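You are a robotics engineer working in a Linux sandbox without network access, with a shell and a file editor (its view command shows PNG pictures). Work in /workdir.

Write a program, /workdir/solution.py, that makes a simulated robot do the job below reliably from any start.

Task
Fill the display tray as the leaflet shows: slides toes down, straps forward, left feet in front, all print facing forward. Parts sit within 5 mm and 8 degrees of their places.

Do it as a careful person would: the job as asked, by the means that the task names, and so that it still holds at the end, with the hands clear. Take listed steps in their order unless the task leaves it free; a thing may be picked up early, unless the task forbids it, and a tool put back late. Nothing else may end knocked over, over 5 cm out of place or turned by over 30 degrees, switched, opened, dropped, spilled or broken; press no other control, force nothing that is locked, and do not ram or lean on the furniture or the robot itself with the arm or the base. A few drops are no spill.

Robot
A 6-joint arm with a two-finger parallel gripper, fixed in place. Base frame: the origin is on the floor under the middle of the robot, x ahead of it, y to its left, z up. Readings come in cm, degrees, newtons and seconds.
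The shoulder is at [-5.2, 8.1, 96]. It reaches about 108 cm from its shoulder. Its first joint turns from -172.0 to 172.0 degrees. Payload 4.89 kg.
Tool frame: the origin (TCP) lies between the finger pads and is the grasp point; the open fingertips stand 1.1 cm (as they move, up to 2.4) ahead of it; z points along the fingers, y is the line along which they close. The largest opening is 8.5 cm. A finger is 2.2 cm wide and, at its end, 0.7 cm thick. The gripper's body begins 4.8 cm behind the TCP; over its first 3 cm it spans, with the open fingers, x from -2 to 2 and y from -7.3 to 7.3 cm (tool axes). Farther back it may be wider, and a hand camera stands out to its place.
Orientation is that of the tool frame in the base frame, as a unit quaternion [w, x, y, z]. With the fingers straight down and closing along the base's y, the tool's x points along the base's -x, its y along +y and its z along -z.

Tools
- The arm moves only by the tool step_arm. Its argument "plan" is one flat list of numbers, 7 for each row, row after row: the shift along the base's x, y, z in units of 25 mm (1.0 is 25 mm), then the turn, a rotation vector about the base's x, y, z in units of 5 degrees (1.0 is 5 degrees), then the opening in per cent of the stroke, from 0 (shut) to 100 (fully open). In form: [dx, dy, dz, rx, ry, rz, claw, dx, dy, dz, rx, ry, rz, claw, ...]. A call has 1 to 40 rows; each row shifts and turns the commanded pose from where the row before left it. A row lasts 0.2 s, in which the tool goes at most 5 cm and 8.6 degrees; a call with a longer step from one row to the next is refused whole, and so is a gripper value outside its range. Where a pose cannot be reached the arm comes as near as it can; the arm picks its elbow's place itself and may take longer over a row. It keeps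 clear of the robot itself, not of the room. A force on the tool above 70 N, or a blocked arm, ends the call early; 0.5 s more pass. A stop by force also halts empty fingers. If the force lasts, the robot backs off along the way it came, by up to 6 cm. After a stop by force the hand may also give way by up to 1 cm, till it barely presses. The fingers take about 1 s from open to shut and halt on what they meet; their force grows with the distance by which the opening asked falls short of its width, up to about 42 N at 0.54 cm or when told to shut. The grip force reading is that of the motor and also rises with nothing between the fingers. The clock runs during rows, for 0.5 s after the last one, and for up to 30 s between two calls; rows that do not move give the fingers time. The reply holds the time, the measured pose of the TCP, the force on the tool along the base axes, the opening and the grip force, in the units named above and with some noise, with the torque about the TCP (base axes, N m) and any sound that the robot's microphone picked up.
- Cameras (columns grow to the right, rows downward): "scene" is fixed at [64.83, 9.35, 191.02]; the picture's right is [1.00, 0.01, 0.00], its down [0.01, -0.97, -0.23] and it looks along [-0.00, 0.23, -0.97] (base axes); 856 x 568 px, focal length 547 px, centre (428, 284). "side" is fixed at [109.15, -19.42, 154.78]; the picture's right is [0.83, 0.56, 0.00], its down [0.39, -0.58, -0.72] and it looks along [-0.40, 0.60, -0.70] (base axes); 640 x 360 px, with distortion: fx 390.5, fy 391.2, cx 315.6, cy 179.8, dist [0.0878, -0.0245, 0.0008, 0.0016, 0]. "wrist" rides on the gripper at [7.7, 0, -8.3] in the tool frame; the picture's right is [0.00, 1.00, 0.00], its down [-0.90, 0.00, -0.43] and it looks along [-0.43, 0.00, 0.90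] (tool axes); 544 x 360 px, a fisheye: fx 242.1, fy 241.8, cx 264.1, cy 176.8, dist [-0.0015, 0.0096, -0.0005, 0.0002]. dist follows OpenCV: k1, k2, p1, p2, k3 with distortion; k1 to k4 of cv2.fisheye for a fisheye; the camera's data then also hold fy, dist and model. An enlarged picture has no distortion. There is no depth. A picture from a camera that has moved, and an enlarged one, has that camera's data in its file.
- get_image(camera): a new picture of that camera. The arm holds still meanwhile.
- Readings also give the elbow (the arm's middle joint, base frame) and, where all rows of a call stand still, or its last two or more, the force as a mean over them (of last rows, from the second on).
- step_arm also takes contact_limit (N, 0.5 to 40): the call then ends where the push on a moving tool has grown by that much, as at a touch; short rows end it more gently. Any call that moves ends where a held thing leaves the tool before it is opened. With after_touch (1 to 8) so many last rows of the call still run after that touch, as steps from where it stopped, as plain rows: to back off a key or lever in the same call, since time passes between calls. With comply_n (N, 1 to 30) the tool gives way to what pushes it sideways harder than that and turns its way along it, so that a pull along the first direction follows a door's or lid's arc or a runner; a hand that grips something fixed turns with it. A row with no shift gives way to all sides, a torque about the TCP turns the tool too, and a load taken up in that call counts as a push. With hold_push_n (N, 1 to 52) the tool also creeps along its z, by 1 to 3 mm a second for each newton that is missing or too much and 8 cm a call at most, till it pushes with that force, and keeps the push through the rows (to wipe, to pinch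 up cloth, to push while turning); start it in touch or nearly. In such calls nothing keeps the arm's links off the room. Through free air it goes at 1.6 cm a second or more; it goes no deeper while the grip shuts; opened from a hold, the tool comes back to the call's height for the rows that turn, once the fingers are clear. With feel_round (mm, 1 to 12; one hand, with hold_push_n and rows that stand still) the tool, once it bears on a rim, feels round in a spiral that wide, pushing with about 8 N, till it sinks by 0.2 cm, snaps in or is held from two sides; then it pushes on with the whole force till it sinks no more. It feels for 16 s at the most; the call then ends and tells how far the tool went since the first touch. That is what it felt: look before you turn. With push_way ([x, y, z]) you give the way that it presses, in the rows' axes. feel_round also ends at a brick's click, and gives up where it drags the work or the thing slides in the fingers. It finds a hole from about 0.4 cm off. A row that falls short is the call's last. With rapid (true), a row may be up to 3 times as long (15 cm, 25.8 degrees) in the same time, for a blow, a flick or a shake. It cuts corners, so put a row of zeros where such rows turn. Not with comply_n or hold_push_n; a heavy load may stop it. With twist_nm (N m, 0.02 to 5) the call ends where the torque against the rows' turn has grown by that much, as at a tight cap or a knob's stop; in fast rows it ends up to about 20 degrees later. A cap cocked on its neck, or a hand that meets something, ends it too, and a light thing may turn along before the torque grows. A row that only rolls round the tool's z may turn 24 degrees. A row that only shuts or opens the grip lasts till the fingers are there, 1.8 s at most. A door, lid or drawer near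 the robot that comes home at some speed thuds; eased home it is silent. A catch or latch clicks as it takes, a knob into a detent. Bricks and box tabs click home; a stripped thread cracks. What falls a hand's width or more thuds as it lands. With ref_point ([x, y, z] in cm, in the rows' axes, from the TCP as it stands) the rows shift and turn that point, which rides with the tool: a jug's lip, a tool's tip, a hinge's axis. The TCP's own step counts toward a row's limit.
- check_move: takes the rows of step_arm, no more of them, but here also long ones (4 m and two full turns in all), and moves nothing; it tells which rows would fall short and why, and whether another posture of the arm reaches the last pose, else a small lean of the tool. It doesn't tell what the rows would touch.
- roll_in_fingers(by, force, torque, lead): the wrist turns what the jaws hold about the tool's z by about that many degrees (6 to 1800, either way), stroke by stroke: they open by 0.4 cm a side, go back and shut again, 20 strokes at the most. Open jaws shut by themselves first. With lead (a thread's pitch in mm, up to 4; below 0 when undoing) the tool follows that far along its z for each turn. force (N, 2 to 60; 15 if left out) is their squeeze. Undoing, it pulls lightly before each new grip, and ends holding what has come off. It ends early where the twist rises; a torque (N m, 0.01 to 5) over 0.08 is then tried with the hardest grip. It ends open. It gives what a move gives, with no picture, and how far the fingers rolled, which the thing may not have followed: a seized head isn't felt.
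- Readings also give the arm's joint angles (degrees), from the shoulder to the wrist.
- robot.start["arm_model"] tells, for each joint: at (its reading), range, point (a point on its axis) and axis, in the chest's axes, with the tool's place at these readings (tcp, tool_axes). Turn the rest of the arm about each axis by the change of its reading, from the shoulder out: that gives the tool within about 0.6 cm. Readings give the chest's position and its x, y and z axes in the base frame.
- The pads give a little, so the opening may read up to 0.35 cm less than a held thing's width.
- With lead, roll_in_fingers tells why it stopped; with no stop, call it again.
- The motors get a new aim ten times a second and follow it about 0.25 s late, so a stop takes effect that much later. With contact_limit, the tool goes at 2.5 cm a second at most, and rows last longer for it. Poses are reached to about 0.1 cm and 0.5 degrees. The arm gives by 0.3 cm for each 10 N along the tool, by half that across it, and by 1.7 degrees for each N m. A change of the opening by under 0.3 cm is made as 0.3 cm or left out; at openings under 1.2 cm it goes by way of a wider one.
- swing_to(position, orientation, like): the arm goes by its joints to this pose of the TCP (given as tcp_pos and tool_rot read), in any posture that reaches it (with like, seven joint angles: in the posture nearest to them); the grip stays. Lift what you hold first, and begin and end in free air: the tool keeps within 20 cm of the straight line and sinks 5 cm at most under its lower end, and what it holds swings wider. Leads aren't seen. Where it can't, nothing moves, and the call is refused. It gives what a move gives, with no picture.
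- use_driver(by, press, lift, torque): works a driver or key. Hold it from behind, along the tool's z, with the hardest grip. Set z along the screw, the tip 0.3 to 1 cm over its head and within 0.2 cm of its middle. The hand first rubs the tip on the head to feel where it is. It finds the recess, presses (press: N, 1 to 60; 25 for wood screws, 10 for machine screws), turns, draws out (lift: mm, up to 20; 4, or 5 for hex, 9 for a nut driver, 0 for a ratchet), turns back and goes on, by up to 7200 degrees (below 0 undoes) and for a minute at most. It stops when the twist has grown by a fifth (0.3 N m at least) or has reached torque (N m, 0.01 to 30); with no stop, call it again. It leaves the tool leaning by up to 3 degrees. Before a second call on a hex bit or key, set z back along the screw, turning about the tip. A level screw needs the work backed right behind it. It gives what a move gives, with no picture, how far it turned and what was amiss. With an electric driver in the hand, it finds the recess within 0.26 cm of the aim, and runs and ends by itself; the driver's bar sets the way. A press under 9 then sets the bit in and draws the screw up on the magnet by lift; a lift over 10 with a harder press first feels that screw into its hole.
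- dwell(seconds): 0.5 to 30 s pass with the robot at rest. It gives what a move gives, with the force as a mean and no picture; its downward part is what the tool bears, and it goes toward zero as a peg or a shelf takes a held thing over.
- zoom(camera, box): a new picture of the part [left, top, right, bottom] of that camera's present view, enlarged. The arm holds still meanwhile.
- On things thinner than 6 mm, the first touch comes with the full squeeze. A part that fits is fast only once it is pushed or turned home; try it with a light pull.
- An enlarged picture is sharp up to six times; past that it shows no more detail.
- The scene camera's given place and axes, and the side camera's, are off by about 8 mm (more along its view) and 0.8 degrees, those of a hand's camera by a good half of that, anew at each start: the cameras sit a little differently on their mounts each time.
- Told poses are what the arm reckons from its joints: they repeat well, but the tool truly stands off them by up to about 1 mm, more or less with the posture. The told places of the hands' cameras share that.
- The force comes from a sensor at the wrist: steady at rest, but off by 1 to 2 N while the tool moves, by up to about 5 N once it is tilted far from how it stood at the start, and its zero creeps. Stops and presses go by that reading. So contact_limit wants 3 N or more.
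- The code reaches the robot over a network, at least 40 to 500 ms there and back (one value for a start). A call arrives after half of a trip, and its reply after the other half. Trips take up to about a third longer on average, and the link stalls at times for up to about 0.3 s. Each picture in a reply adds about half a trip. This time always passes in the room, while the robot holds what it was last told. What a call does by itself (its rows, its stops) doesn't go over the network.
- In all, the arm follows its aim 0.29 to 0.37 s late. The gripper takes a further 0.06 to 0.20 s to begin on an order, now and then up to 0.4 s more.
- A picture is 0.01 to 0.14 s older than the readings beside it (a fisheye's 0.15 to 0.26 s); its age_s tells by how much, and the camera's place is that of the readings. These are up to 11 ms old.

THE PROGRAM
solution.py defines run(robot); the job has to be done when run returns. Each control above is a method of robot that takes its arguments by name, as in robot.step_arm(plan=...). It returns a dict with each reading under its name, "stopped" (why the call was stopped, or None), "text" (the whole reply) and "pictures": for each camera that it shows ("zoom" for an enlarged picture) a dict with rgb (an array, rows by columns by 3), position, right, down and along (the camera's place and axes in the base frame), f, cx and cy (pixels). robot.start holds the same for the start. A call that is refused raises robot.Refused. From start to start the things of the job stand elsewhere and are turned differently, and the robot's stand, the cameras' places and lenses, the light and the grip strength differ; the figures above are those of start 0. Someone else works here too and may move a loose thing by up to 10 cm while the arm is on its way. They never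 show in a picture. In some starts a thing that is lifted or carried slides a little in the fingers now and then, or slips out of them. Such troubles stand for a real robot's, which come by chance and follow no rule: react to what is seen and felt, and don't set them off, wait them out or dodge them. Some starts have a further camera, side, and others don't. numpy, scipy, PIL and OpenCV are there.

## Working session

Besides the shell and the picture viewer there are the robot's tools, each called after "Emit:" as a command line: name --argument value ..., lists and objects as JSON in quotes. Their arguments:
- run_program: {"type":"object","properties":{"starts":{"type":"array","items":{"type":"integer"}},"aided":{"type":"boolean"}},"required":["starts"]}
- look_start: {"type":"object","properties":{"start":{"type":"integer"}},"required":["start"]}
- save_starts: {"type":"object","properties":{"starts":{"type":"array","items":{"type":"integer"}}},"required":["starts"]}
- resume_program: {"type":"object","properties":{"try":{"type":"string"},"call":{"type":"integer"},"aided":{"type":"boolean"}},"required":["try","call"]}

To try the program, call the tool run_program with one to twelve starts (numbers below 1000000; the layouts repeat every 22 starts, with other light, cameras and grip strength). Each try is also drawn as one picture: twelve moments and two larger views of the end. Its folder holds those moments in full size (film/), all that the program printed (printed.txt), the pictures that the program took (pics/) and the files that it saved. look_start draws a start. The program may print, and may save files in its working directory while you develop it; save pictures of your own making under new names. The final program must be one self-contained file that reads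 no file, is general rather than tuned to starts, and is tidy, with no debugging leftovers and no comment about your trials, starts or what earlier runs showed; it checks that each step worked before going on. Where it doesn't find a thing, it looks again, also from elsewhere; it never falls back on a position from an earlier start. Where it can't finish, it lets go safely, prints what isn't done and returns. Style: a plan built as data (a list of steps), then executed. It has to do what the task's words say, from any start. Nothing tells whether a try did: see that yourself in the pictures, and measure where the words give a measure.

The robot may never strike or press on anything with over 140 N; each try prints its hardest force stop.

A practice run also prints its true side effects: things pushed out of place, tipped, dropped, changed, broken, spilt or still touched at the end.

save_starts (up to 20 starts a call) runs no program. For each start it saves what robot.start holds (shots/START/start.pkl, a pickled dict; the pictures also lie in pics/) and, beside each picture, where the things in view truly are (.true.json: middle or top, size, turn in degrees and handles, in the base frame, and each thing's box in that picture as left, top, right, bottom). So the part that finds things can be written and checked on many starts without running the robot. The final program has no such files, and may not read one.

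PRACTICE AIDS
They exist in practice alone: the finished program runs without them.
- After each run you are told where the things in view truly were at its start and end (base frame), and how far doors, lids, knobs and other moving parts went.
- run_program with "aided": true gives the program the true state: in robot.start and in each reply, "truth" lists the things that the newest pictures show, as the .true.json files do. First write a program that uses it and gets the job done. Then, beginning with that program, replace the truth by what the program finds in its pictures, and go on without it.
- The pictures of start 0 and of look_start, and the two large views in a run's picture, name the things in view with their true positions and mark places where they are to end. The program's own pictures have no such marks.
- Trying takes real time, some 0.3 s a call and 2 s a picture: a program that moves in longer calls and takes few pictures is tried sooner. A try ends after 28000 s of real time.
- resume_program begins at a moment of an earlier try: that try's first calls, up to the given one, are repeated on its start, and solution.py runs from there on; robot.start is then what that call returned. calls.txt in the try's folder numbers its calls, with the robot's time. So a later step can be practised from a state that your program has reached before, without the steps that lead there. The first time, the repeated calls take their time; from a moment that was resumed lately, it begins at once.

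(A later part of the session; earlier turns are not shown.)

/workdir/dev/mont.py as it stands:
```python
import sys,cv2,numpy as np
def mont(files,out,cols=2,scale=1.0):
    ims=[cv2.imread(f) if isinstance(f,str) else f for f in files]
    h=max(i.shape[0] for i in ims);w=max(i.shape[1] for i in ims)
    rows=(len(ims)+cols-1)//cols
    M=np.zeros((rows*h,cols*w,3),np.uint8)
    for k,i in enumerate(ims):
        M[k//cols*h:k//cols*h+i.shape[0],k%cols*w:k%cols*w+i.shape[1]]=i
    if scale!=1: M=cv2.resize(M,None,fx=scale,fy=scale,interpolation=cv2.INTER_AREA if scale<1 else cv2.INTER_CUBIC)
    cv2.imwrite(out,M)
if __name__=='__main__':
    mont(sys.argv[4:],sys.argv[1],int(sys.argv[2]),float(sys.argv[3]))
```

```bash
cd /workdir && cat src/e_parts.py
```

```text
# ---------------------------------------------------------------------------------------- the tray

def yaw_of(pose):
    return bearing(pose[:3, 0])


def on_table(pose):
    return shift(*at(pose)[:2], TABLE) @ turn(Z, yaw_of(pose))


def face_grip(x, depth, flip=0):
    """The tool's pose on an upright flat thing, with the pads on its faces, depth under its top."""
    return shift(x, 0, -depth) @ DOWN @ turn(Z, flip) @ shift(z=-fingertip(0.3))


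def tipped(pose, pivot, grip, spare=0.5):
    """The pose of an upright thing, tipped forward about a point as far as the arm's reach asks."""
    poses = [pose @ shift(*pivot) @ turn(X, angle) @ inv(shift(*pivot)) for angle in range(40)]
    return next((pose for pose in poses if solve_arm(pose @ grip)[1] >= spare), poses[-1])


class Tray(Thing):
    def __init__(self, cell):
        super().__init__(cell, ((-TRAY_X, -TRAY_Y, 0), (TRAY_X, TRAY_Y, RIM)),
                         ((-TRAY_X, TRAY_Y - WALL, 0), (TRAY_X, TRAY_Y, BACK_RIM)))

    def look(self, azimuth, pitch, distance, radius, roll=0.0, spot=(0, 0, RIM)):
        return self.cell.look(apply(self.pose, spot), yaw_of(self.pose) + 90 + azimuth, pitch, distance, radius, roll)

    def sight(self, view):
        """Take the tray's rough pose from a wide view. Returns whether it shows there."""
        middle = at(view.pose) + view.pose[:3, 2] * (TABLE - at(view.pose)[2]) / view.pose[2, 2]
        (score, pose), = scan([view], TRAY_PATTERN, middle, 55, bearing(outward(middle)) + np.arange(-180, 0, 4), 0.6)
        self.locate(pose)
        return score > 0.4

    def calibrate(self):
        """Learn from several views of the tray how the hand's camera is mounted. Returns the views if they fit."""
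        camera = self.cell.wrist
        views = [self.look(azimuth, pitch, distance, 20, roll) for azimuth, pitch, distance, roll in
                 ((0, 35, 36, 0), (0, 5, 32, 0), (0, 12, 32, -80), (-70, 35, 32, 0), (70, 35, 32, 0))]
        camera.balance(views)
        (_, pose), = scan(views, TRAY_PATTERN, at(self.pose), 12, yaw_of(self.pose) + np.arange(-20, 21, 2), 0.3)
        error = np.zeros(6)
        for cues, reaches in ((tray_outline, (1.5, 1, 0.6, 0.4, 0.3)), (tray_rim, (0.25, 0.2, 0.15, 0.1, 0.1, 0.1))):
            numbers, share = adjust(views, cues, lambda v, view: inv(view.told @ nudge(error + v[6:])) @ pose @ nudge(v),
                                    ON_TABLE + (0.5, 0.5, 0.9, 0.6, 0.6, 0.6), reaches)
            pose, error = pose @ nudge(numbers), error + numbers[6:]
        self.locate(pose)
        if share > 0.45:
            camera.error = error
            return views

    def track(self, *views):
        """Bring the pose up to date. Returns False if the tray is not about where it was."""
        rough = fit(views, tray_outline, self.pose, (0.5, 0.5, 0, 0, 0, 2), (0.8, 0.5, 0.3))[0]
        pose, share = max((fit(views, tray_rim, start, (0.2, 0.2, 0, 0, 0, 1), (0.25, 0.15, 0.1, 0.1))
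                           for start in (self.pose, rough)), key=lambda item: item[1])
        if share > 0.25:
            self.locate(pose)
        return share > 0.25

    def find(self):
        """Look where the tray was last seen, then round that place from other sides."""
        if self.track(self.look(0, 5, 30, 19)):
            return
        last = self.pose
        for azimuth in (0, 40, -40):
            views = [self.look(azimuth, pitch, 44, 30) for pitch in (5, 35)]
            for _, pose in scan(views, TRAY_PATTERN, at(last), 22, yaw_of(last) + np.arange(-46, 47, 2), 0.3, 2):
                self.locate(fit(views, tray_outline, pose, ON_TABLE, (1.5, 1, 0.6))[0])
                if self.track(self.look(0, 5, 30, 19)):
                    return
                self.locate(last)
        raise Trouble("the tray is not to be found")

    def drag(self, way):
        """Take the tray by its front wall and slide it over the table."""
        cell, wall = self.cell, shift(0, WALL / 2 - TRAY_Y, RIM) @ face_grip(0, 2.2)
        cell.travel(shift(z=5) @ self.pose @ wall, 2.4)
        if not self.track(cell.snap(apply(self.pose, (0, 0, RIM)), 25)) or cell.lower(self.pose @ wall) > 0.5:
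            raise Trouble("the fingers did not get onto the tray's wall")
        cell.arm.grip(0)
        cell.go(straight(cell.arm.aim, shift(*way) @ cell.arm.aim, 0.4), rest=2)
        self.locate(shift(*way) @ self.pose)
        cell.arm.grip(2.4)
        cell.rise(6)
        self.find()


# --------------------------------------------------------------------------------------- the parts

class Part(Thing):
    """A thing that is found, taken, put on its seat and looked at there."""

    stages = ()                                  # on the way in: from height, to height, aim behind the seat
    catch = 0.5                                  # a stop higher than this over a stage's end is a catch
    tolerance = (0.4, 6.0)

    def __init__(self, cell, name, host, seat, *bounds):
        super().__init__(cell, *bounds)
        self.name, self.host, self.seat = name, host, seat

    @property
    def grip(self):
        return inv(self.local)

    @property
    def target(self):
        return self.host.pose @ self.seat

    def ease(self):
        return 0.0

    def find(self):
        """Look where the part was last seen, then wider and from other sides."""
        if self.pose is not None and self.examine(self.pose):
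            return
        for views in self.cell.lookouts(self):
            if any(self.examine(pose) for pose in self.candidates(views)):
                return
        raise Trouble(f"the {self.name} is not to be found")

    def goal(self, height, behind=0.0):
        return shift(*(height * Z + behind * self.host.pose[:3, 1])) @ self.target @ self.grip

    def feed(self):
        """Lower the part to its seat. Where it catches, lift it, look again and aim a little aside."""
        cell = self.cell
        for aside in (0, 0, -0.1, 0.1):
            for start, end, behind in self.stages:
                cell.go(straight(cell.arm.aim, self.goal(start, behind + aside), 1.5), rest=2)
                self.sight()
                cell.arm.settle(self.goal(start, behind + aside))
                if cell.lower(self.goal(end, behind + aside)) > self.catch:
                    break
            else:
                return
            cell.rise(self.stages[0][0] - (at(cell.arm.aim) - at(self.goal(0)))[2], 1.0)
        raise Trouble(f"the {self.name} catches on its way in")

    def let_go(self, gap, pose, base=None):
        self.cell.arm.grip(gap)
        self.locate(pose, base)
        self.cell.rise(6.5)

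    def sits(self):
        """Look at the part on its seat, and tell whether it sits well."""
        tray = self.cell.tray
        spot = np.maximum(apply(inv(tray.pose), at(self.target)), (-99, -99, RIM))
        views = [tray.look(*angles, 28, 18, spot=spot) for angles in self.checks]
        if not tray.track(*views):
            tray.find()
            views = [tray.look(*angles, 28, 18, spot=spot) for angles in self.checks]
        pose, share = self.measure(views)
        self.locate(pose, self.host if share > 0.3 else None)
        error = inv(self.target) @ pose
        return share > 0.3 and norm(at(error)) < self.tolerance[0] and norm(rotation_vector(error)) < self.tolerance[1]


class Upright(Part):
    """A flat part that stands upright in a holder and is pinched by its faces."""

    checks = ((0, 5), (25, 45))
    play = (0.05, 0.2, 0.05, 0, 0.3, 0.5)        # how far it may seem to lie off its grip

    def __init__(self, cell, name, host, seat, half, height, holder):
        super().__init__(cell, name, host, seat, ((-half, -0.2, -height), (half, 0.2, 0)))
        self.half, self.height, self.holder = half, height, holder

    def take(self):
        cell, grip = self.cell, self.hold
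        if self.base is None:
            self.find()
        fingers = at(grip @ shift(z=fingertip(0.3)))
        cell.travel(tipped(shift(z=4.5) @ self.pose, fingers, grip) @ grip, self.gap)
        pose, share = fit([cell.snap(at(self.pose), 9)], self.cues, self.pose, (0.1, 0.5, 0, 0, 0, 1), (0.4, 0.3, 0.2, 0.12))
        if share < 0.4:
            self.locate(self.pose)
            raise Trouble(f"the {self.name} has moved")
        if cell.lower(tipped(pose, fingers, grip) @ grip) > 0.5:
            raise Trouble(f"the fingers met something over the {self.name}")
        pose = tipped(pose, (0, -1.8, TABLE - at(pose)[2]), grip, 1.3)
        cell.go(straight(cell.arm.aim, pose @ grip, 0.5, 1.5), rest=2)
        off = apply(inv(pose), at(cell.arm.pose)) - at(grip)
        if cell.arm.grip(0) < 0.15:
            cell.arm.grip(self.gap)
            raise Trouble(f"the fingers missed the {self.name}")
        depth = 3.0 if self.base is None else self.stages[0][0]
        self.base, self.local = cell.arm, inv(shift(off[0], 0, off[2]) @ grip)
        cell.go(straight(cell.arm.aim, cell.arm.aim @ shift(z=-depth), 1.0))

    def sight(self):
        """Measure the held part and its host in one picture, so that the camera's errors cancel."""
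        view = self.cell.snap(at(self.pose) - self.height * Z, 30)
        if not self.host.track(view):
            raise Trouble(f"the place of the {self.name} has moved")
        local, share = fit([view], self.cues, self.local, self.play, (0.3, 0.2, 0.12, 0.08), held=True)
        self.local = local if share > 0.4 else self.local

    def bring(self):
        self.cell.travel(drawn_in(self.goal(self.stages[0][0] + 1.5)))

    def put(self):
        self.bring()
        self.feed()
        self.let_go(min(self.gap, 2.0), self.target, self.host)

    def measure(self, views):
        return fit(views, self.seated_cues, self.target, (0.5, 0.5, 0.5, 4, 4, 4))


class Divider(Upright):
    def __init__(self, cell, name, seat, half, holder):
        super().__init__(cell, name, cell.tray, seat @ shift(z=FLOOR + DIVIDER_HEIGHT), half, DIVIDER_HEIGHT, holder)
        self.cues, self.seated_cues = divider_cues(half), divider_cues(half, 2)

    def examine(self, pose):
        views = [self.cell.look(at(pose) - Z, yaw_of(pose) + azimuth, *rest) for azimuth, *rest in self.looks]
        (_, pose), = scan(views, divider_pattern(self.half), at(pose), 1.6, yaw_of(pose) + np.arange(-4, 4.1, 0.5), 0.07)
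        pose, share = fit(views, self.cues, pose @ shift(z=STAND + self.height), (1, 1, 0, 0, 0, 3), (0.5, 0.3, 0.2, 0.12, 0.12))
        if share > 0.6:
            self.stand(pose)
        return share > 0.6


class LongDivider(Divider):
    looks = ((90, 40, 27, 17), (90, 0, 27, 17))
    hold, gap = face_grip(3.4, 2.5), 2.5
    stages = ((10.8, 6.6, 0), (6.6, -0.1, 0))
    tolerance = (0.35, 6.0)

    def candidates(self, views):
        poses = [pose for _, pose in scan(views, divider_pattern(LONG), at(self.host.pose), 35, np.arange(180), 0.14, 3)]
        return [pose @ turn(Z, 0 if pose[:3, 1] @ outward(at(pose)) > 0 else 180) @ shift(z=STAND + self.height)
                for pose in poses]

    def stand(self, pose):
        self.locate(pose)
        self.holder.locate(on_table(pose))


class ShortDivider(Divider):
    looks = ((-80, 35, 24, 11), (0, 5, 22, 11))
    hold, gap = face_grip(-2.5, 2.2), 1.8
    stages = ((10.4, -0.1, 0),)

    def __init__(self, cell, name, column, rack):
        super().__init__(cell, name, shift(column * COLUMN, DIVIDER_Y) @ turn(Z, 90), SHORT, rack)
        self.in_rack = shift(0, -column * RACK_PITCH, STAND + DIVIDER_HEIGHT)

    def racked(self):
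        return [part for part in self.cell.things if isinstance(part, ShortDivider) and part.base is None]

    def candidates(self, views):
        pattern = divider_pattern(SHORT, [at(part.in_rack)[1] for part in self.racked()])
        yaws = yaw_of(self.host.pose) + np.arange(-10, 150, 2)
        return [pose @ self.in_rack for _, pose in scan(views, pattern, at(self.host.pose), 60, yaws, 0.14, 3)]

    def stand(self, pose):
        self.holder.locate(pose @ inv(self.in_rack))
        for part in self.racked():
            part.locate(self.holder.pose @ part.in_rack)


class Header(Upright):
    hold, gap = face_grip(0, 2.8), 4.0
    cues = seated_cues = staticmethod(header_cues)
    stages = ((6.4, 5.0, -0.2), (5.0, -0.1, 0.08))

    def __init__(self, cell, name, stand):
        super().__init__(cell, name, cell.tray, shift(0, SLOT_Y, SLOT_FLOOR + HEADER_HEIGHT), HEADER, HEADER_HEIGHT, stand)

    def candidates(self, views):
        yaws = yaw_of(self.host.pose) + np.arange(-70, 70, 2)
        return [pose @ shift(z=STAND + self.height) for _, pose in scan(views, HEADER_PATTERN, at(self.host.pose), 40, yaws, 0.3)]

    def stand(self, pose):
        self.locate(pose)
        self.holder.locate(on_table(pose))

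    def examine(self, pose):
        views = [self.cell.look(at(pose) - 5 * Z, yaw_of(pose) + azimuth, pitch, 34, 19) for azimuth, pitch in ((75, 50), (110, 25))]
        (_, pose), = scan(views, HEADER_PATTERN, at(pose), 3, yaw_of(pose) + np.arange(-6, 7, 1), 0.2)
        pose, share = fit(views, header_cues, pose @ shift(z=STAND + self.height), (1, 1, 0.1, 2, 0, 4), (1, 0.7, 0.5, 0.3, 0.2, 0.12))
        if share > 0.55:
            self.stand(pose)
        return share > 0.55

    def track(self, view):
        pose, share = fit([view], header_cues, self.pose, (0.05, 0.3, 0, 0, 0, 0.5), (0.4, 0.3, 0.2, 0.12))
        if share > 0.4:
            self.locate(pose, self.host)
        return share > 0.4

    def goal(self, height, behind=0.0):
        return tipped(super().goal(height, behind) @ self.local, -self.height * Z, self.grip) @ self.grip

    def bring(self):
        """Lift the card and come in from behind, over the back wall."""
        foot = self.pose @ shift(z=-self.height)
        start = shift(z=at(foot)[2] - TABLE) @ on_table(foot)
        end = self.target @ shift(0, 0.6, 7 - self.height)
        above = shift(z=max(0, at(end)[2] - at(start)[2])) @ start
        self.cell.go([tipped(foot @ shift(z=self.height), -self.height * Z, self.grip, 0.8) @ self.grip
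                      for foot in straight(start, above, 1.5) + straight(above, end, 1.5, 3)], rest=2)


class Clip(Upright):
    hold, gap = face_grip(0, 0.75), 2.4
    stages = ((3.4, 2.1, -0.12), (2.1, 1.3, 0.02))
    catch = 0.3
    play = (0.3, 0.2, 0.3, 0, 4, 1)

    def __init__(self, cell, name, colour, host, seat, rail):
        super().__init__(cell, name, host, seat @ shift(z=CLIP_BLOCK), CLIP_HALF, 3.0, rail)
        self.colour = colour
        self.cues = self.seated_cues = clip_cues(colour)

    def candidates(self, views):
        yaws = yaw_of(self.cell.tray.pose) + np.arange(-90, 90, 10)
        (_, star), = scan(views, clip_pattern("red", CLIP_ON_RAIL), at(self.cell.tray.pose), 45, yaws, 0.2)
        self.holder.locate(star @ shift(-2 * RAIL_PITCH))
        return [star @ shift(z=CLIP_ON_RAIL)]

    def stand(self, pose):
        self.locate(pose)

    def examine(self, pose):
        cell, rail, pattern = self.cell, self.holder.pose, clip_pattern(self.colour, CLIP_ON_RAIL)
        views = [cell.look(at(rail) + 3 * Z, yaw_of(rail) + 90, 45, 26, 19)]
        (score, pose), = scan(views, pattern, at(rail), 16, yaw_of(rail) + np.arange(-24, 25, 6), 0.15)
        if score < 0.6:
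            return False
        views.append(cell.look(at(pose) + 4 * Z, yaw_of(pose) + 180, 12, 18, 6))
        (_, pose), = scan(views, pattern, at(pose), 1.5, yaw_of(pose) + np.arange(-9, 10, 3), 0.1)
        pose, share = fit(views, self.cues, pose @ shift(z=CLIP_ON_RAIL), (1, 1, 0, 0, 0, 6), (0.4, 0.3, 0.2, 0.12, 0.12))
        if share > 0.45:
            self.locate(pose)
            self.holder.locate(on_table(pose) @ shift(apply(inv(pose), at(rail))[0]))
        return share > 0.45

    def sight(self):
        close = self.cell.snap(at(self.pose) - 2 * Z, 6)
        if not self.track_host(close):
            raise Trouble(f"the place of the {self.name} has moved")
        local, share = fit([close], self.cues, self.local, self.play, (0.4, 0.3, 0.2, 0.12, 0.08), held=True)
        self.local = local if share > 0.4 else self.local

    def track_host(self, close):
        return self.host.track(close, self.cell.snap(at(self.pose), 30))

    def put(self):
        self.bring()
        self.feed()
        self.let_go(1.3, self.target, self.host)


class Star(Clip):
    hold = face_grip(0, -1.4)
    stages = ((3.4, 2.1, -0.12), (2.1, -0.1, 0.02))
    catch = 0.5

    def __init__(self, cell, name, header, rail):
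        super().__init__(cell, name, "red", header, shift(STAR_X), rail)
        self.bounds = np.array([((-STAR_RADIUS, -0.35, -3), (STAR_RADIUS, 0.35, STAR_MIDDLE + STAR_RADIUS))])

    def track_host(self, close):
        return self.host.track(close)

    def goal(self, height, behind=0.0):
        return tipped(super().goal(height, behind) @ self.local, -2.2 * Z, self.grip) @ self.grip
```

```bash
cd /workdir && cat src/f_slides.py src/g_job.py
```

```text
# -------------------------------------------------------------------------------------- the slides

@dataclass(eq=False)
class Hold:
    """A way to take a slide across its sole: the tool's pose, the opening, and the slide's width there."""
    pose: np.ndarray
    gap: float
    width: float


def side_hold(y, tilt, roll, flip, gap, width):
    """Tilted toward the toe and rolled to one side, with the fingers' corners just over the table."""
    axes = turn(Y, roll) @ turn(X, tilt) @ DOWN @ turn(Z, 90 + flip)
    tips = [corners((-1.1, -g / 2 - 0.7, fingertip(g)), (1.1, g / 2 + 0.7, fingertip(g))) for g in (gap, 0.6 * width)]
    pose = axes @ shift(z=-fingertip(0.6 * width))
    return Hold(shift(0, y, 0.3 - apply(pose, np.vstack(tips))[:, 2].min()) @ pose, gap, width)


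HEEL_HOLDS = [side_hold(-4.6, tilt, 0, 0, 6.0, 4.3) for tilt in (45, 52, 40)]
CARRY_HOLDS = [side_hold(1.0, tilt, roll, flip, 7.4, 5.55) for roll in (0, 20, -20)
               for tilt in (0, 15, -15, 30, -30, 40, -40) for flip in (0, 180)]


class Slide(Part):
    """A slide is stood up by its heel. Where the hand can't get at the heel, it is first laid elsewhere."""

    stages = ((11.0, -0.1, 0),)
    catch = 0.8
    checks = ((0, 5), (50, 40))
    tolerance = (0.5, 7.0)

    def __init__(self, cell, name, colour, foot):
        seat = shift(COLUMNS[colour], SOLE_Y[foot], FLOOR + 7.45) @ turn(X, -90) @ turn(Y, 180)
        super().__init__(cell, name, cell.tray, seat, ((-2.3, -7.45, 0), (2.3, -1.3, 2)),
                         ((-2.9, -1.3, 0), (2.9, 4.1, 4.8)), ((-2.8, 4.1, 0), (2.8, 7.45, 2.4)))
        self.colour, self.foot, self.cues, self.hold = colour, foot, slide_cues(colour, foot), None

    def candidates(self, views):
        found = scan(views, slide_pattern(self.colour), at(self.host.pose), 60, np.arange(0, 180, 6), 0.4, 3)
        return [pose for score, pose in found if score > 0.5]

    def examine(self, pose):
        """Look at the slide of this colour that lies there, and read which foot it is."""
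        view = self.cell.look_down(at(pose) + 2 * Z, 25, 12)
        (score, pose), = scan([view], slide_pattern(self.colour), at(pose), 4, np.arange(0, 180, 5), 0.3)
        pose, _ = max((fit([view], self.cues, pose @ turn(Z, k), ON_TABLE) for k in (0, 180)), key=lambda item: item[1])
        match = read_foot(view, pose)
        slide = self.cell.parts[f"{self.colour} {max(match, key=match.get)} slide"]
        if score < 0.6 or match[slide.foot] < 0.55:
            return False
        slide.locate(fit([view], slide.cues, pose, ON_TABLE, (0.3, 0.2, 0.12))[0])
        return slide is self

    def room(self, hold, pose):
        return min(self.cell.room(shift(z=z) @ pose @ hold.pose, hold.gap, self) for z in (0, 2.5, 5))

    def ranked(self, holds, pose, least):
        """The holds for which the hand has room, best first."""
        rooms = [min(self.room(hold, pose), 1.2) - 0.01 * k for k, hold in enumerate(holds)]
        return [holds[k] for k in np.argsort(rooms)[::-1] if rooms[k] > least]

    def ease(self):
        if self.pose is None:
            return -99
        return 2 if self.ranked(HEEL_HOLDS, self.pose, 0.5) else min(1, max(self.room(h, self.pose) for h in CARRY_HOLDS))

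    def ready_spot(self, grip, gap):
        """The nearest bare spot where the slide can be laid with this grip, and then be taken by the heel."""
        for spot in self.cell.bare_spots(self):
            if self.room(Hold(grip, gap, 0), spot) > 1.2 and self.room(HEEL_HOLDS[0], spot) > 1.5:
                return spot

    def choose_hold(self):
        if self.base is self.host:
            return HEEL_HOLDS[0]
        self.find()
        for hold in self.ranked(HEEL_HOLDS, self.pose, 0.5):
            return hold
        for hold in self.ranked(CARRY_HOLDS, self.pose, -0.3):
            if self.ready_spot(hold.pose, hold.gap) is not None:
                return hold
        raise Trouble(f"the hand has no room to take the {self.name}")

    def take(self):
        cell, hold = self.cell, self.choose_hold()
        cell.travel(drawn_in(shift(z=6) @ self.pose @ hold.pose), hold.gap)
        if self.base is None:
            pose, share = fit([cell.snap(at(self.pose), 12)], self.cues, self.pose, (0.5, 0.5, 0, 0, 0, 3))
            if share < 0.25 or norm(at(pose) - at(self.pose)) > 0.7:
                raise Trouble(f"the {self.name} has moved")
        if cell.lower(self.pose @ hold.pose, 6) > 0.5:
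            raise Trouble(f"the fingers met something over the {self.name}")
        height = 6 if self.base is None else 16
        self.hold = hold
        self.locate(self.pose, cell.arm)
        cell.arm.grip(0)
        cell.rise(height)
        self.sight()

    def sight(self):
        """Measure how the slide, squeezed as it is, lies in the fingers."""
        view = self.cell.snap(apply(self.pose, (0, 1, 2)), 12)
        squeeze = self.grip @ np.diag([1, self.cell.arm.width / self.hold.width, 1, 1]) @ self.local
        parts = [apply(squeeze, part) for part in SLIDE_PARTS[self.foot]]
        local, share = fit([view], lambda eye: [(self.colour, outline(parts, eye))], self.local,
                           (0.2, 0.6, 0.05, 4, 1, 2), held=True)
        self.local = local if share > 0.5 else self.local

    def put(self):
        cell = self.cell
        if self.hold not in HEEL_HOLDS:
            return self.lay_down(self.ready_spot(self.grip, self.hold.gap))
        self.host.find()
        cell.travel(self.goal(16))
        self.feed()
        self.let_go(5.8, self.target, self.host)

    def lay_down(self, spot):
        if spot is None:
            raise Trouble(f"there is no bare spot for the {self.name}")
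        self.cell.travel(shift(z=5) @ spot @ self.grip)
        self.sight()
        self.cell.lower(shift(z=0.05) @ spot @ self.grip, 4)
        self.let_go(self.hold.gap, spot)

    def measure(self, views):
        middle = apply(self.seat, (0, 0, 2.36))[:2]

        def cues(eye):
            marks = outline(SLIDE_PARTS[self.foot], eye)
            points, eye = apply(self.seat, marks[:, :3]), apply(self.seat, eye)
            at_rim = points + (eye - points) * np.maximum(RIM - points[:, 2:], 0) / (eye[2] - points[:, 2:])
            return [(self.colour, marks[np.all(abs(at_rim[:, :2] - middle) < (3.1, 2.55), axis=1)])]
        return fit(views, cues, self.target, (0.4, 0.3, 0.4, 4, 4, 4))


# ----------------------------------------------------------------------------------------- the job

class Job(Cell):
    """The tray, the parts and the steps that fill it."""

    def __init__(self, robot):
        super().__init__(robot)
        self.tray = Tray(self)
        self.unknown = Thing(self, ((-130, -130, 0), (130, 130, 18)))
        self.unknown.locate(shift(z=TABLE))
        self.overview = []
        long_stand, header_stand = (Thing(self, ((-10, -1.8, 0), (10, 1.8, 2.5))) for _ in range(2))
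        rack = Thing(self, ((-5.6, -5.4, 0), (5.6, 5.4, 2.5)))
        rail = Thing(self, ((-14, -2, 0), (14, 2, 1)), ((-14, -0.4, 0), (14, 0.4, CLIP_ON_RAIL)))
        header = Header(self, "header", header_stand)
        parts = [LongDivider(self, "long divider", shift(0, DIVIDER_Y), LONG, long_stand), header,
                 Star(self, "star", header, rail)]
        parts += [ShortDivider(self, f"{side} short divider", column, rack) for side, column in SHORT_SIDES.items()]
        parts += [Slide(self, f"{colour} {foot} slide", colour, foot) for colour in COLUMNS for foot in SOLE_Y]
        parts += [Clip(self, f"{colour} clip", colour, self.tray, shift(x, WALL / 2 - TRAY_Y, RIM), rail)
                  for colour, x in COLUMNS.items()]
        self.parts = {part.name: part for part in parts}

    def find_tray(self):
        for azimuth in (None, 0, 45, 90, -45, -90):
            view = self.look_overhead() if azimuth is None else self.look_down(SHOULDER + 70 * heading(azimuth) - 22 * Z, 48, 40)
            self.overview = self.tray.sight(view) and self.tray.calibrate()
            if self.overview:
                return
        raise Trouble("the tray is not to be found")

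    def look_round(self, azimuth=0, pitch=12):
        return [self.tray.look(azimuth, pitch, 46, 34, spot=(x, 0, 2)) for x in (30, 0, -30)]

    def lookouts(self, part):
        """Fresh sets of views in which to look for a part."""
        if part.pose is not None:
            spot = at(on_table(part.pose))
            yield [self.look(spot, bearing(outward(spot)), pitch, 42, 28) for pitch in (5, 35)]
        for azimuth, pitch in ((0, 12), (25, 35)):
            self.overview = self.look_round(azimuth, pitch)
            yield self.overview

    def survey(self):
        self.overview += self.look_round()
        for name in ("header", "long divider", "middle short divider", "star"):
            self.parts[name].stand(self.parts[name].candidates(self.overview)[0])
        self.unknown.locate(None)
        spots = [(slide, pose) for slide in (self.parts[f"{colour} left slide"] for colour in COLUMNS)
                 for pose in slide.candidates(self.overview)[:2]]
        for slide, pose in sorted(spots, key=lambda spot: -bearing(outward(at(spot[1])))):
            slide.examine(pose)
        for colour in COLUMNS:
            self.parts[f"{colour} clip"].locate(self.parts["star"].pose)

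    def bare_spots(self, slide):
        """Poses, nearest first, at which a slide would lie on bare table."""
        half, step, plane = 140, 0.5, shift(*at(self.tray.pose))
        table = sum(plan_view(self.overview, name, plane, half, step)[0] for name in ("wood", *COLUMNS))
        table = cv2.blur(np.minimum(table, 1).astype(np.float32), (3, 3)) > 0.6
        spots = apply(plane, grid(span(-54, 54, 3), span(-54, 54, 3), [0]))
        found = []
        for swing in range(-150, 181, 30):
            footprint = apply(turn(Z, yaw_of(self.tray.pose) + swing), grid(span(-4.5, 4.5, 1.5), span(-9, 9, 1.5), [0]))
            cells = np.round((spots[:, None] + footprint - at(plane)) / step).astype(int) + half
            for spot in spots[table[cells[..., 1], cells[..., 0]].all(axis=1)]:
                found.append((norm((spot - at(slide.pose))[:2]) + abs(swing) / 8, swing, spot))
        boxes, footprint = self.obstacles(slide), grid(span(-3, 3, 1.5), span(-7.5, 7.5, 1.5), [1])
        for _, swing, spot in sorted(found, key=lambda item: item[0]):
            pose = shift(*spot) @ turn(Z, yaw_of(self.tray.pose) + swing)
            if distance_to(apply(pose, footprint), boxes).min() > 2:
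                yield pose

    def draw_tray_near(self):
        """Slide the tray toward the robot if the header or the star could not be reached in their places."""
        header, star = self.parts["header"], self.parts["star"]
        seats = ((header, header.seat), (star, header.seat @ star.seat))
        for _ in range(3):
            lack = 0.6 - min(solve_arm(shift(z=part.stages[-1][0]) @ self.tray.pose @ seat @ part.hold)[1] for part, seat in seats)
            if lack <= 0:
                return
            boxes = self.obstacles(self.tray, self.parts["long divider"], self.parts["long divider"].holder)
            ways = [(lack + 0.4) / np.cos(np.radians(a)) * heading(bearing(outward(at(self.tray.pose))) + 180 + a) for a in (0, 12, -12, 24, -24)]
            self.tray.drag(max(ways, key=lambda way: min(2.5, distance_to(apply(shift(*way) @ self.tray.pose, self.tray.points(1.5)), boxes).min())))
        raise Trouble("the tray stays out of reach")

    def install(self, *names):
        """Put these parts in their places, the easiest first."""
        waiting = [self.parts[name] for name in names]
        while waiting:
            part = max(waiting, key=lambda part: part.ease())
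            self.install_part(part)
            waiting.remove(part)

    def install_part(self, part):
        reason = "it does not sit well"
        for _ in range(TRIES):
            try:
                if not self.held:
                    part.take()
                part.put()
                if part.base is part.host and part.sits():
                    return
            except Trouble as trouble:
                reason = trouble
                self.recover()
        raise Trouble(f"{part.name}: {reason}")

    def recover(self):
        """After a trouble: note whether the fingers still hold something, get clear, and find the tray again."""
        part = self.held
        if part and self.arm.grip(0) < 0.15:
            part.locate(on_table(part.pose))
        self.arm.follow([drawn_in(pose) for pose in straight(self.arm.aim, shift(z=6) @ self.arm.aim, 1.5)])
        self.tray.find()


TRIES = 6
PLAN = [
    ("find the tray", Job.find_tray, []),
    ("find the parts", Job.survey, []),
    ("long divider", Job.install, ["long divider"]),
    ("tray within reach", Job.draw_tray_near, []),
    ("short dividers", Job.install, [f"{side} short divider" for side in SHORT_SIDES]),
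    ("right feet in the back row", Job.install, [f"{colour} right slide" for colour in COLUMNS]),
    ("left feet in the front row", Job.install, [f"{colour} left slide" for colour in COLUMNS]),
    ("size clips", Job.install, [f"{colour} clip" for colour in COLUMNS]),
    ("header", Job.install, ["header"]),
    ("star", Job.install, ["star"]),
]


def run(robot):
    job = Job(robot)
    for number, (title, action, arguments) in enumerate(PLAN):
        try:
            action(job, *arguments)
        except Trouble as trouble:
            print(f"Stopped: {trouble}. Not done: {', '.join(step[0] for step in PLAN[number:])}.")
            return
    print("The tray is filled.")
```

```bash
cd /workdir && cat dev/wrap.py dev/mk.sh dev/lib.py dev/rv.py
```

```text
# ---- development logging
import pickle as _pk, sys as _sys, time as _tm, traceback as _tb
np.set_printoptions(suppress=True,linewidth=220,precision=2)
_LOG=open('log.txt','w'); _ST=dict(n=0,views=[],truth={},job=None,clock=0,fits=[],rel=None,sits=[])
def _p(*a): print(f"[{_ST['n']} {_ST['clock']:.0f}s]",*a,file=_LOG,flush=True)
def _d(a,b): d=inv(b)@a; return np.r_[at(d),rotation_vector(d)].round(2)
def _who(k=2):
    f=_sys._getframe(k); out=[]
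    while f and len(out)<2:
        if f.f_code.co_name not in ('g','fit','scan','<genexpr>','<listcomp>','_tinit','<lambda>','_vinit'): out.append(f.f_code.co_name)
        f=f.f_back
    return '<'.join(out)
def _truth(T):
    j=_ST['job']; H=j and j.held
    for t in T or []:
        v=np.r_[t['centre'],t['yaw'],t['tilt']]; nm=t['name']
        if H and norm(v[:3]-apply(H.pose,H.bounds.mean((0,1))))<2.5 and (getattr(H,'colour','divider') in nm):
            if _ST['rel'] is None or _ST['rel'][0] is not H: _ST['rel']=(H,None)
            rel=np.r_[apply(inv(j.arm.pose),v[:3]),v[4]-np.degrees(np.arccos(H.pose[2,2]))]
            if _ST['rel'][1] is not None and (norm(rel[:3]-_ST['rel'][1][:3])>.22): _p('   SLIP',H.name,_ST['rel'][1],rel)
            _ST['rel']=(H,rel); _p('   held',nm[:12],'centre err',apply(inv(H.pose),v[:3])-(H.bounds.max((0,1))+H.bounds.min((0,1)))/2,'tilt err',round(rel[3]))
            _ST['truth'].pop(nm,None); continue
        if 'short' in nm: continue
        o=_ST['truth'].get(nm)
        ch=o is not None and (norm(v[:3]-o[:3])>.25 or abs(v[3:]-o[3:]).max()>2)
        if ch: _p('   MOVED' if norm(v[:3]-o[:3])>1.5 else '   truth',nm[:14],v,'from',o)
        if o is None or ch: _ST['truth'][nm]=v
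    if not H: _ST['rel']=None
class _Robot:
    def __init__(s,r): s._r=r; s.start=r.start; s.Refused=r.Refused
    def __getattr__(s,n):
        def f(**k):
            r=getattr(s._r,n)(**k); _ST['n']+=1; _ST['clock']=r.get('clock',_ST['clock'])
            if r.get('stopped'): _p('   STOP',r['stopped'][11:15],'touch' if 'changed by as' in r['stopped'] else r['stopped'][15:80],r.get('wrist_force'),'w',r['width'])
            if n=='zoom': _ST['tr']=r.get('truth'); _truth(r.get('truth'))
            return r
        return f
_vi=View.__init__
def _vinit(s,picture,camera,tool=None,gap=None):
    _vi(s,picture,camera,tool,gap); s.k=len(_ST['views'])
    _ST['views'].append(dict(n=_ST['n'],pic={k:v for k,v in picture.items() if k!='rgb'},tool=tool,gap=gap,truth=_ST.get('tr'),who=_who(3),tray=None if _ST['job'] is None else _ST['job'].tray.pose))
View.__init__=_vinit
_fit=fit
def fit(views,cues,pose,spread,*a,**k):
    r=_fit(views,cues,pose,spread,*a,**k); _p('  fit',_who(),[v.k for v in views],_d(r[0],pose),round(r[1],2))
    _ST['fits'].append(dict(who=_who(),n=_ST['n'],part=_ST.get('part'),share=r[1],views=[v.k for v in views],start=pose,pose=r[0],held=k.get('held',False),marks=[cues(at(inv(inv(v.pose)@(v.tool@r[0] if k.get('held') else r[0])))) for v in views])); return r
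_scan=scan
def scan(*a,**k):
    r=_scan(*a,**k); _p('  scan',_who(),a[1][0][0],[(round(s,2),at(p)[:2].round(1).tolist(),round(yaw_of(p))) for s,p in r]); return r
def _trace(cls,name,show):
    f=getattr(cls,name)
    def g(s,*a,**k):
        r=f(s,*a,**k); _p(' ',name,_who(),show(s,a,r)); return r
    g.__name__=name; setattr(cls,name,g)
_trace(Cell,'lower',lambda s,a,r:f'left {r:.2f} F {s.arm.force} w {s.arm.width}')
_trace(Arm,'grip',lambda s,a,r:f'{a[0]:.1f} -> {r}')
_trace(Slide,'choose_hold',lambda s,a,r:f'heel {HEEL_HOLDS.index(r)}' if r in HEEL_HOLDS else f'carry {CARRY_HOLDS.index(r)} room {s.room(r,s.pose):.1f}')
def _sat(s,a,r):
    T=[t for t in _ST.get('tr') or [] if norm(np.array(t['centre'])-apply(s.pose,(s.bounds.max((0,1))+s.bounds.min((0,1)))/2))<1.5 and getattr(s,'colour','divider') in t['name']]
    c=apply(inv(s.cell.tray.pose),np.array(T[0]['centre'])) if T else None
    return f"{s.name} {r} err {_d(s.pose,s.target)} true {c} {T and (round(T[0]['yaw']-yaw_of(s.cell.tray.pose)),T[0]['tilt'])}"
_trace(Part,'sits',_sat)
_ji=Job.__init__
def _jinit(s,robot): _ji(s,robot); _ST['job']=s
Job.__init__=_jinit
_ti=Trouble.__init__
def _tinit(s,*a): _ti(s,*a); _p('TROUBLE',a,_who())
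Trouble.__init__=_tinit
def _save():
    j=_ST['job']; ix=lambda b: None if b is None else -1 if b is j.arm else j.things.index(b)
    _pk.dump(dict(things=[(ix(t.base),t.local) for t in j.things],cam=(j.wrist.error,j.wrist.gain),overview=[v.k for v in j.overview],gap=j.arm.gap,aim=j.arm.aim),open(f'state_{_ST["n"]:04d}.pkl','wb'))
_ip=Job.install_part
def _ipart(job,part): _p('STEP',part.name); _ST['part']=part.name; _save(); return _ip(job,part)
Job.install_part=_ipart
_run=run
def run(robot):
    t0=_tm.process_time()
    try: _run(_Robot(robot))
    except Exception: _p(_tb.format_exc()); print(_tb.format_exc()[-600:])
    _p('END cpu',round(_tm.process_time()-t0)); j=_ST['job']
    _pk.dump(dict(views=_ST['views'],fits=_ST['fits'],cam=(j.wrist.error,j.wrist.gain,j.overhead.error,j.overhead.gain),things=[(getattr(t,'name',None),t.pose) for t in j.things]),open('dev.pkl','wb'))
cd /workdir; cat src/[a-z]_*.py > solution.py; for f in "$@"; do cat dev/$f.py >> solution.py; done; python3 -c "import ast;ast.parse(open('solution.py').read())"
import sys,glob
sys.path.insert(0,'/workdir/dev')
exec(''.join(open(f).read() for f in sorted(glob.glob('/workdir/src/[a-z]_*.py'))))
from ds import *
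import json,time
def truth(s): return json.load(open(f'/workdir/shots/{s}/pics/000_scene.true.json'))['things']
def tpose(t,z=None): c=t['centre']; return shift(c[0],c[1],74 if z is None else c[2]+z)@turn(Z,t['yaw'])
def th(T,n): return [t for t in T if n in t['name']]
def diff(a,b): d=inv(b)@a; return np.r_[at(d),rotation_vector(d)].round(2)
def views(s,err=None):
    D=data(s); cam=Camera(); sc=Camera(); V={}
    for d in D: V.setdefault(d['tag'],[]).append(View(d['pic'],sc) if d['tag']=='scene' else View(d['pic'],cam,d['tool'],8.5))
    cam.balance(V['tray']); sc.balance(V['scene'])
    try: cam.error=np.load(f'/workdir/dev/he_{s}.npy') if err is None else err
    except FileNotFoundError: pass
    return V
def show(view,items,sc=1,crop=None,flip=True,gain=1):
    im=cv2.resize(np.clip(view.rgb[...,::-1]*gain*(.6+.4*view.free[...,None]),0,255).astype(np.uint8),None,fx=sc,fy=sc,interpolation=cv2.INTER_CUBIC); allp=[]
    for cues,pose in items:
        loc=inv(view.pose)@pose
        for k,(n,m) in enumerate(cues(at(inv(loc)))):
            for u,v in (view.pixels(apply(loc,m[:,:3]))+.5)*sc-.5:
                if abs(u)<5000 and abs(v)<5000: cv2.circle(im,(int(u*16),int(v*16)),9,[(0,255,255),(255,255,0),(0,0,255)][k%3],-1,cv2.LINE_AA,4); allp.append((u,v))
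    if crop:
        c=np.clip(np.median(allp,0),crop//2,np.array(im.shape[1::-1])-crop//2).astype(int); im=im[c[1]-crop//2:c[1]+crop//2,c[0]-crop//2:c[0]+crop//2]
    return np.ascontiguousarray(im[::-1,::-1]) if flip and view.tool is not None else im
# usage: rv.py RUN START cols scale crop k k k ...   (views, with the overlays of the last fit using them)
exec(open('/workdir/dev/lib.py').read())
import pickle
from mont import mont
def load(run,start):
    d=f'/workdir/runs/{int(run):03d}_start{start}'
    D=pickle.load(open(d+'/dev.pkl','rb')); fs=sorted(glob.glob(d+'/pics/*_zoom.png'),key=lambda f:int(f.split('/')[-1].split('_')[0]))
    fs=fs[len(fs)-len(D['views']):]
    cam=Camera(*D['cam'][:2]); sc=Camera(*D['cam'][2:])
    def view(k):
        m=D['views'][k]; pic=dict(m['pic'],rgb=cv2.imread(fs[k])[...,::-1])
        v=View(pic,sc) if m['tool'] is None else View(pic,cam,m['tool'],m['gap']); v.m=m; return v
    return D,view
if __name__=='__main__':
    run,start,cols,sc,crop=sys.argv[1:6]; D,view=load(run,start); ims=[]
    for a in sys.argv[6:]:
        plain=a.endswith('p'); k=int(a.rstrip('p')); v=view(k); items=[]; last={}
        for f in D['fits']:
            if k in f['views']: last[f['who']]=f
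        for f in ([] if plain else last.values()):
            items.append((lambda eye,f=f:f['marks'][f['views'].index(k)],v.tool@f['pose'] if f['held'] else f['pose']))
        im=show(v,items,float(sc),int(crop) if items else None); cv2.putText(im,f"{k} n{v.m['n']}",(5,20),0,0.6,(0,255,255),2); ims.append(im)
    mont(ims,'/workdir/v/a.png',int(cols))
```

```bash
cd /workdir && sh dev/mk.sh wrap && nproc && free -g && df -h /workdir | tail -1 && du -sh runs
```

```text
2
               total        used        free      shared  buff/cache   available
Mem:               3           0           3           0           0           3
Swap:              0           0           0
/dev/vda        252G  2.3G   79G   3% /
761M	runs
```

Emit:
run_program --starts '[5,1,3]' --aided true

```text
start 5: the program ran to its end; ended at 434 s after 192 calls; force stops 0; side effects: show pink right is still touched; picture: runs/015_start5/film.png
truly, at the start (base frame, cm): display tray middle [47.7, 54.5, 79.6], turned -47.0 degrees; long divider middle [39.9, 46.5, 79.2], turned -51.0 degrees; short divider middle [74.1, 25.0, 79.2], turned 18.0 degrees; short divider middle [75.2, 21.7, 79.2], turned 18.0 degrees; short divider middle [76.3, 18.4, 79.2], turned 18.0 degrees; pink left-foot toddler slide middle [26.1, 60.7, 76.4], turned -44.0 degrees; pink right-foot toddler slide middle [73.4, 37.7, 76.4], turned 134.0 degrees; pink size clip middle [35.5, 41.6, 77.1], turned -44.0 degrees; green left-foot toddler slide middle [54.4, 31.8, 76.4], turned -49.0 degrees; green right-foot toddler slide middle [38.6, 80.9, 76.4], turned -36.0 degrees; green size clip middle [27.6, 49.3, 77.1], turned -44.0 degrees; orange left-foot toddler slide middle [17.6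, 78.5, 76.4], turned 139.0 degrees; orange right-foot toddler slide middle [65.9, 44.0, 76.4], turned -48.0 degrees; orange size clip middle [39.4, 37.8, 77.1], turned -44.0 degrees; purple left-foot toddler slide middle [60.8, 25.2, 76.4], turned 140.0 degrees; purple right-foot toddler slide middle [18.6, 64.5, 76.4], turned -47.0 degrees
truly, at the end (base frame, cm): display tray middle [48.2, 54.5, 79.6], turned -46.0 degrees; long divider middle [48.0, 54.2, 79.1], turned -46.0 degrees; short divider middle [43.3, 59.2, 79.1], turned 44.0 degrees; short divider middle [48.0, 54.2, 79.1], turned 44.0 degrees; short divider middle [52.7, 49.3, 79.1], turned 43.0 degrees; pink left-foot toddler slide middle [26.1, 60.7, 76.4], turned -44.0 degrees; pink right-foot toddler slide middle [50.2, 55.9, 102.0], turned -41.0 degrees; pink size clip middle [35.5, 41.6, 77.1], turned -44.0 degrees; green left-foot toddler slide middle [54.4, 31.8, 76.4], turned -49.0 degrees; green right-foot toddler slide middle [38.6, 80.9, 76.4], turned -36.0 degrees; green size clip middle [27.6, 49.3, 77.1], turned -44.0 degrees; orange left-foot toddler slide middle [17.6, 78.5, 76.4], turned 139.0 degrees; orange right-foot toddler slide middle [65.9, 44.0, 76.4], turned -48.0 degrees; orange size clip middle [39.4, 37.8, 77.1], turned -44.0 degrees; purple left-foot toddler slide middle [60.8, 25.2, 76.4], turned 140.0 degrees; purple right-foot toddler slide middle [57.1, 48.8, 81.9], turned 133.0 degrees
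Stopped: pink right slide: there is no bare spot for the pink right slide. Not done: right feet in the back row, left feet in the front row, size clips, header, star.

start 1: the program ran to its end; ended at 1405 s after 684 calls; force stops 0; side effects: none; picture: runs/015_start1/film.png
truly, at the start (base frame, cm): display tray middle [55.4, 55.3, 79.6], turned -40.0 degrees; long divider middle [47.4, 47.1, 79.2], turned -42.0 degrees; short divider middle [80.2, 26.5, 79.2], turned 35.0 degrees; short divider middle [82.3, 23.7, 79.2], turned 35.0 degrees; short divider middle [84.3, 20.8, 79.2], turned 35.0 degrees; pink left-foot toddler slide middle [31.5, 58.6, 76.4], turned -42.0 degrees; pink right-foot toddler slide middle [80.7, 39.0, 76.4], turned 141.0 degrees; pink size clip middle [42.2, 41.6, 77.1], turned -49.0 degrees; green left-foot toddler slide middle [61.4, 31.1, 76.4], turned -44.0 degrees; green right-foot toddler slide middle [52.2, 84.3, 76.4], turned -37.0 degrees; green size clip middle [34.9, 49.9, 77.1], turned -49.0 degrees; orange left-foot toddler slide middle [32.7, 84.6, 76.4], turned 123.0 degrees; orange right-foot toddler slide middle [74.2, 44.5, 76.4], turned -43.0 degrees; orange size clip middle [45.8, 37.5, 77.1], turned -49.0 degrees; purple left-foot toddler slide middle [68.6, 26.2, 76.4], turned 136.0 degrees; purple right-foot toddler slide middle [25.0, 66.2, 76.4], turned -47.0 degrees
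truly, at the end (base frame, cm): display tray middle [55.8, 55.2, 79.6], turned -40.0 degrees; long divider middle [55.6, 54.9, 79.1], turned -40.0 degrees; short divider middle [50.4, 59.3, 79.1], turned 49.0 degrees; short divider middle [55.6, 54.9, 79.1], turned 49.0 degrees; short divider middle [60.8, 50.5, 79.1], turned 49.0 degrees; pink left-foot toddler slide middle [46.1, 59.5, 81.9], turned 141.0 degrees; pink right-foot toddler slide middle [49.9, 63.5, 81.9], turned 139.0 degrees; pink size clip middle [44.3, 57.1, 83.0], turned -40.0 degrees; green left-foot toddler slide middle [51.3, 54.8, 81.9], turned 140.0 degrees; green right-foot toddler slide middle [55.1, 59.1, 81.9], turned 139.0 degrees; green size clip middle [49.4, 52.8, 83.0], turned -40.0 degrees; orange left-foot toddler slide middle [56.2, 50.5, 81.9], turned 140.0 degrees; orange right-foot toddler slide middle [60.1, 54.6, 81.9], turned 138.0 degrees; orange size clip middle [54.3, 48.6, 83.0], turned -40.0 degrees; purple left-foot toddler slide middle [61.3, 46.2, 81.9], turned 138.0 degrees; purple right-foot toddler slide middle [65.3, 50.2, 81.9], turned 139.0 degrees
The tray is filled.

start 3: the program ran to its end; ended at 1090 s after 559 calls; force stops 0; side effects: none; picture: runs/015_start3/film.png
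truly, at the start (base frame, cm): display tray middle [54.1, 61.0, 79.6], turned -47.0 degrees; long divider middle [45.0, 48.5, 79.2], turned -49.0 degrees; short divider middle [74.8, 23.1, 79.2], turned 26.0 degrees; short divider middle [76.4, 19.9, 79.2], turned 26.0 degrees; short divider middle [77.9, 16.8, 79.2], turned 26.0 degrees; pink left-foot toddler slide middle [30.9, 66.0, 76.4], turned -46.0 degrees; pink right-foot toddler slide middle [81.0, 38.6, 76.4], turned 127.0 degrees; pink size clip middle [38.4, 45.3, 77.1], turned -48.0 degrees; green left-foot toddler slide middle [59.3, 36.4, 76.4], turned -49.0 degrees; green right-foot toddler slide middle [44.1, 89.2, 76.4], turned -42.0 degrees; green size clip middle [31.1, 53.5, 77.1], turned -48.0 degrees; orange left-foot toddler slide middle [23.6, 86.8, 76.4], turned 160.0 degrees; orange right-foot toddler slide middle [72.6, 48.6, 76.4], turned -54.0 degrees; orange size clip middle [42.1, 41.1, 77.1], turned -48.0 degrees; purple left-foot toddler slide middle [65.1, 26.7, 76.4], turned 124.0 degrees; purple right-foot toddler slide middle [27.8, 75.3, 76.4], turned -39.0 degrees
truly, at the end (base frame, cm): display tray middle [54.2, 61.1, 79.6], turned -46.0 degrees; long divider middle [54.0, 60.9, 79.1], turned -46.0 degrees; short divider middle [49.3, 65.8, 79.1], turned 44.0 degrees; short divider middle [54.0, 60.9, 79.1], turned 44.0 degrees; short divider middle [58.7, 56.0, 79.1], turned 44.0 degrees; pink left-foot toddler slide middle [45.0, 66.5, 81.9], turned 134.0 degrees; pink right-foot toddler slide middle [49.2, 70.3, 81.9], turned 134.0 degrees; pink size clip middle [42.9, 64.4, 83.0], turned -46.0 degrees; green left-foot toddler slide middle [49.8, 61.5, 81.9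], turned 135.0 degrees; green right-foot toddler slide middle [53.8, 65.3, 81.9], turned 133.0 degrees; green size clip middle [47.6, 59.4, 83.0], turned -46.0 degrees; orange left-foot toddler slide middle [54.2, 56.5, 81.9], turned 134.0 degrees; orange right-foot toddler slide middle [58.4, 60.3, 81.9], turned 134.0 degrees; orange size clip middle [52.3, 54.5, 83.0], turned -46.0 degrees; purple left-foot toddler slide middle [58.9, 51.6, 81.9], turned 134.0 degrees; purple right-foot toddler slide middle [63.1, 55.5, 81.9], turned 134.0 degrees
Stopped: purple clip: the fingers met something over the purple clip. Not done: size clips, header, star.
```

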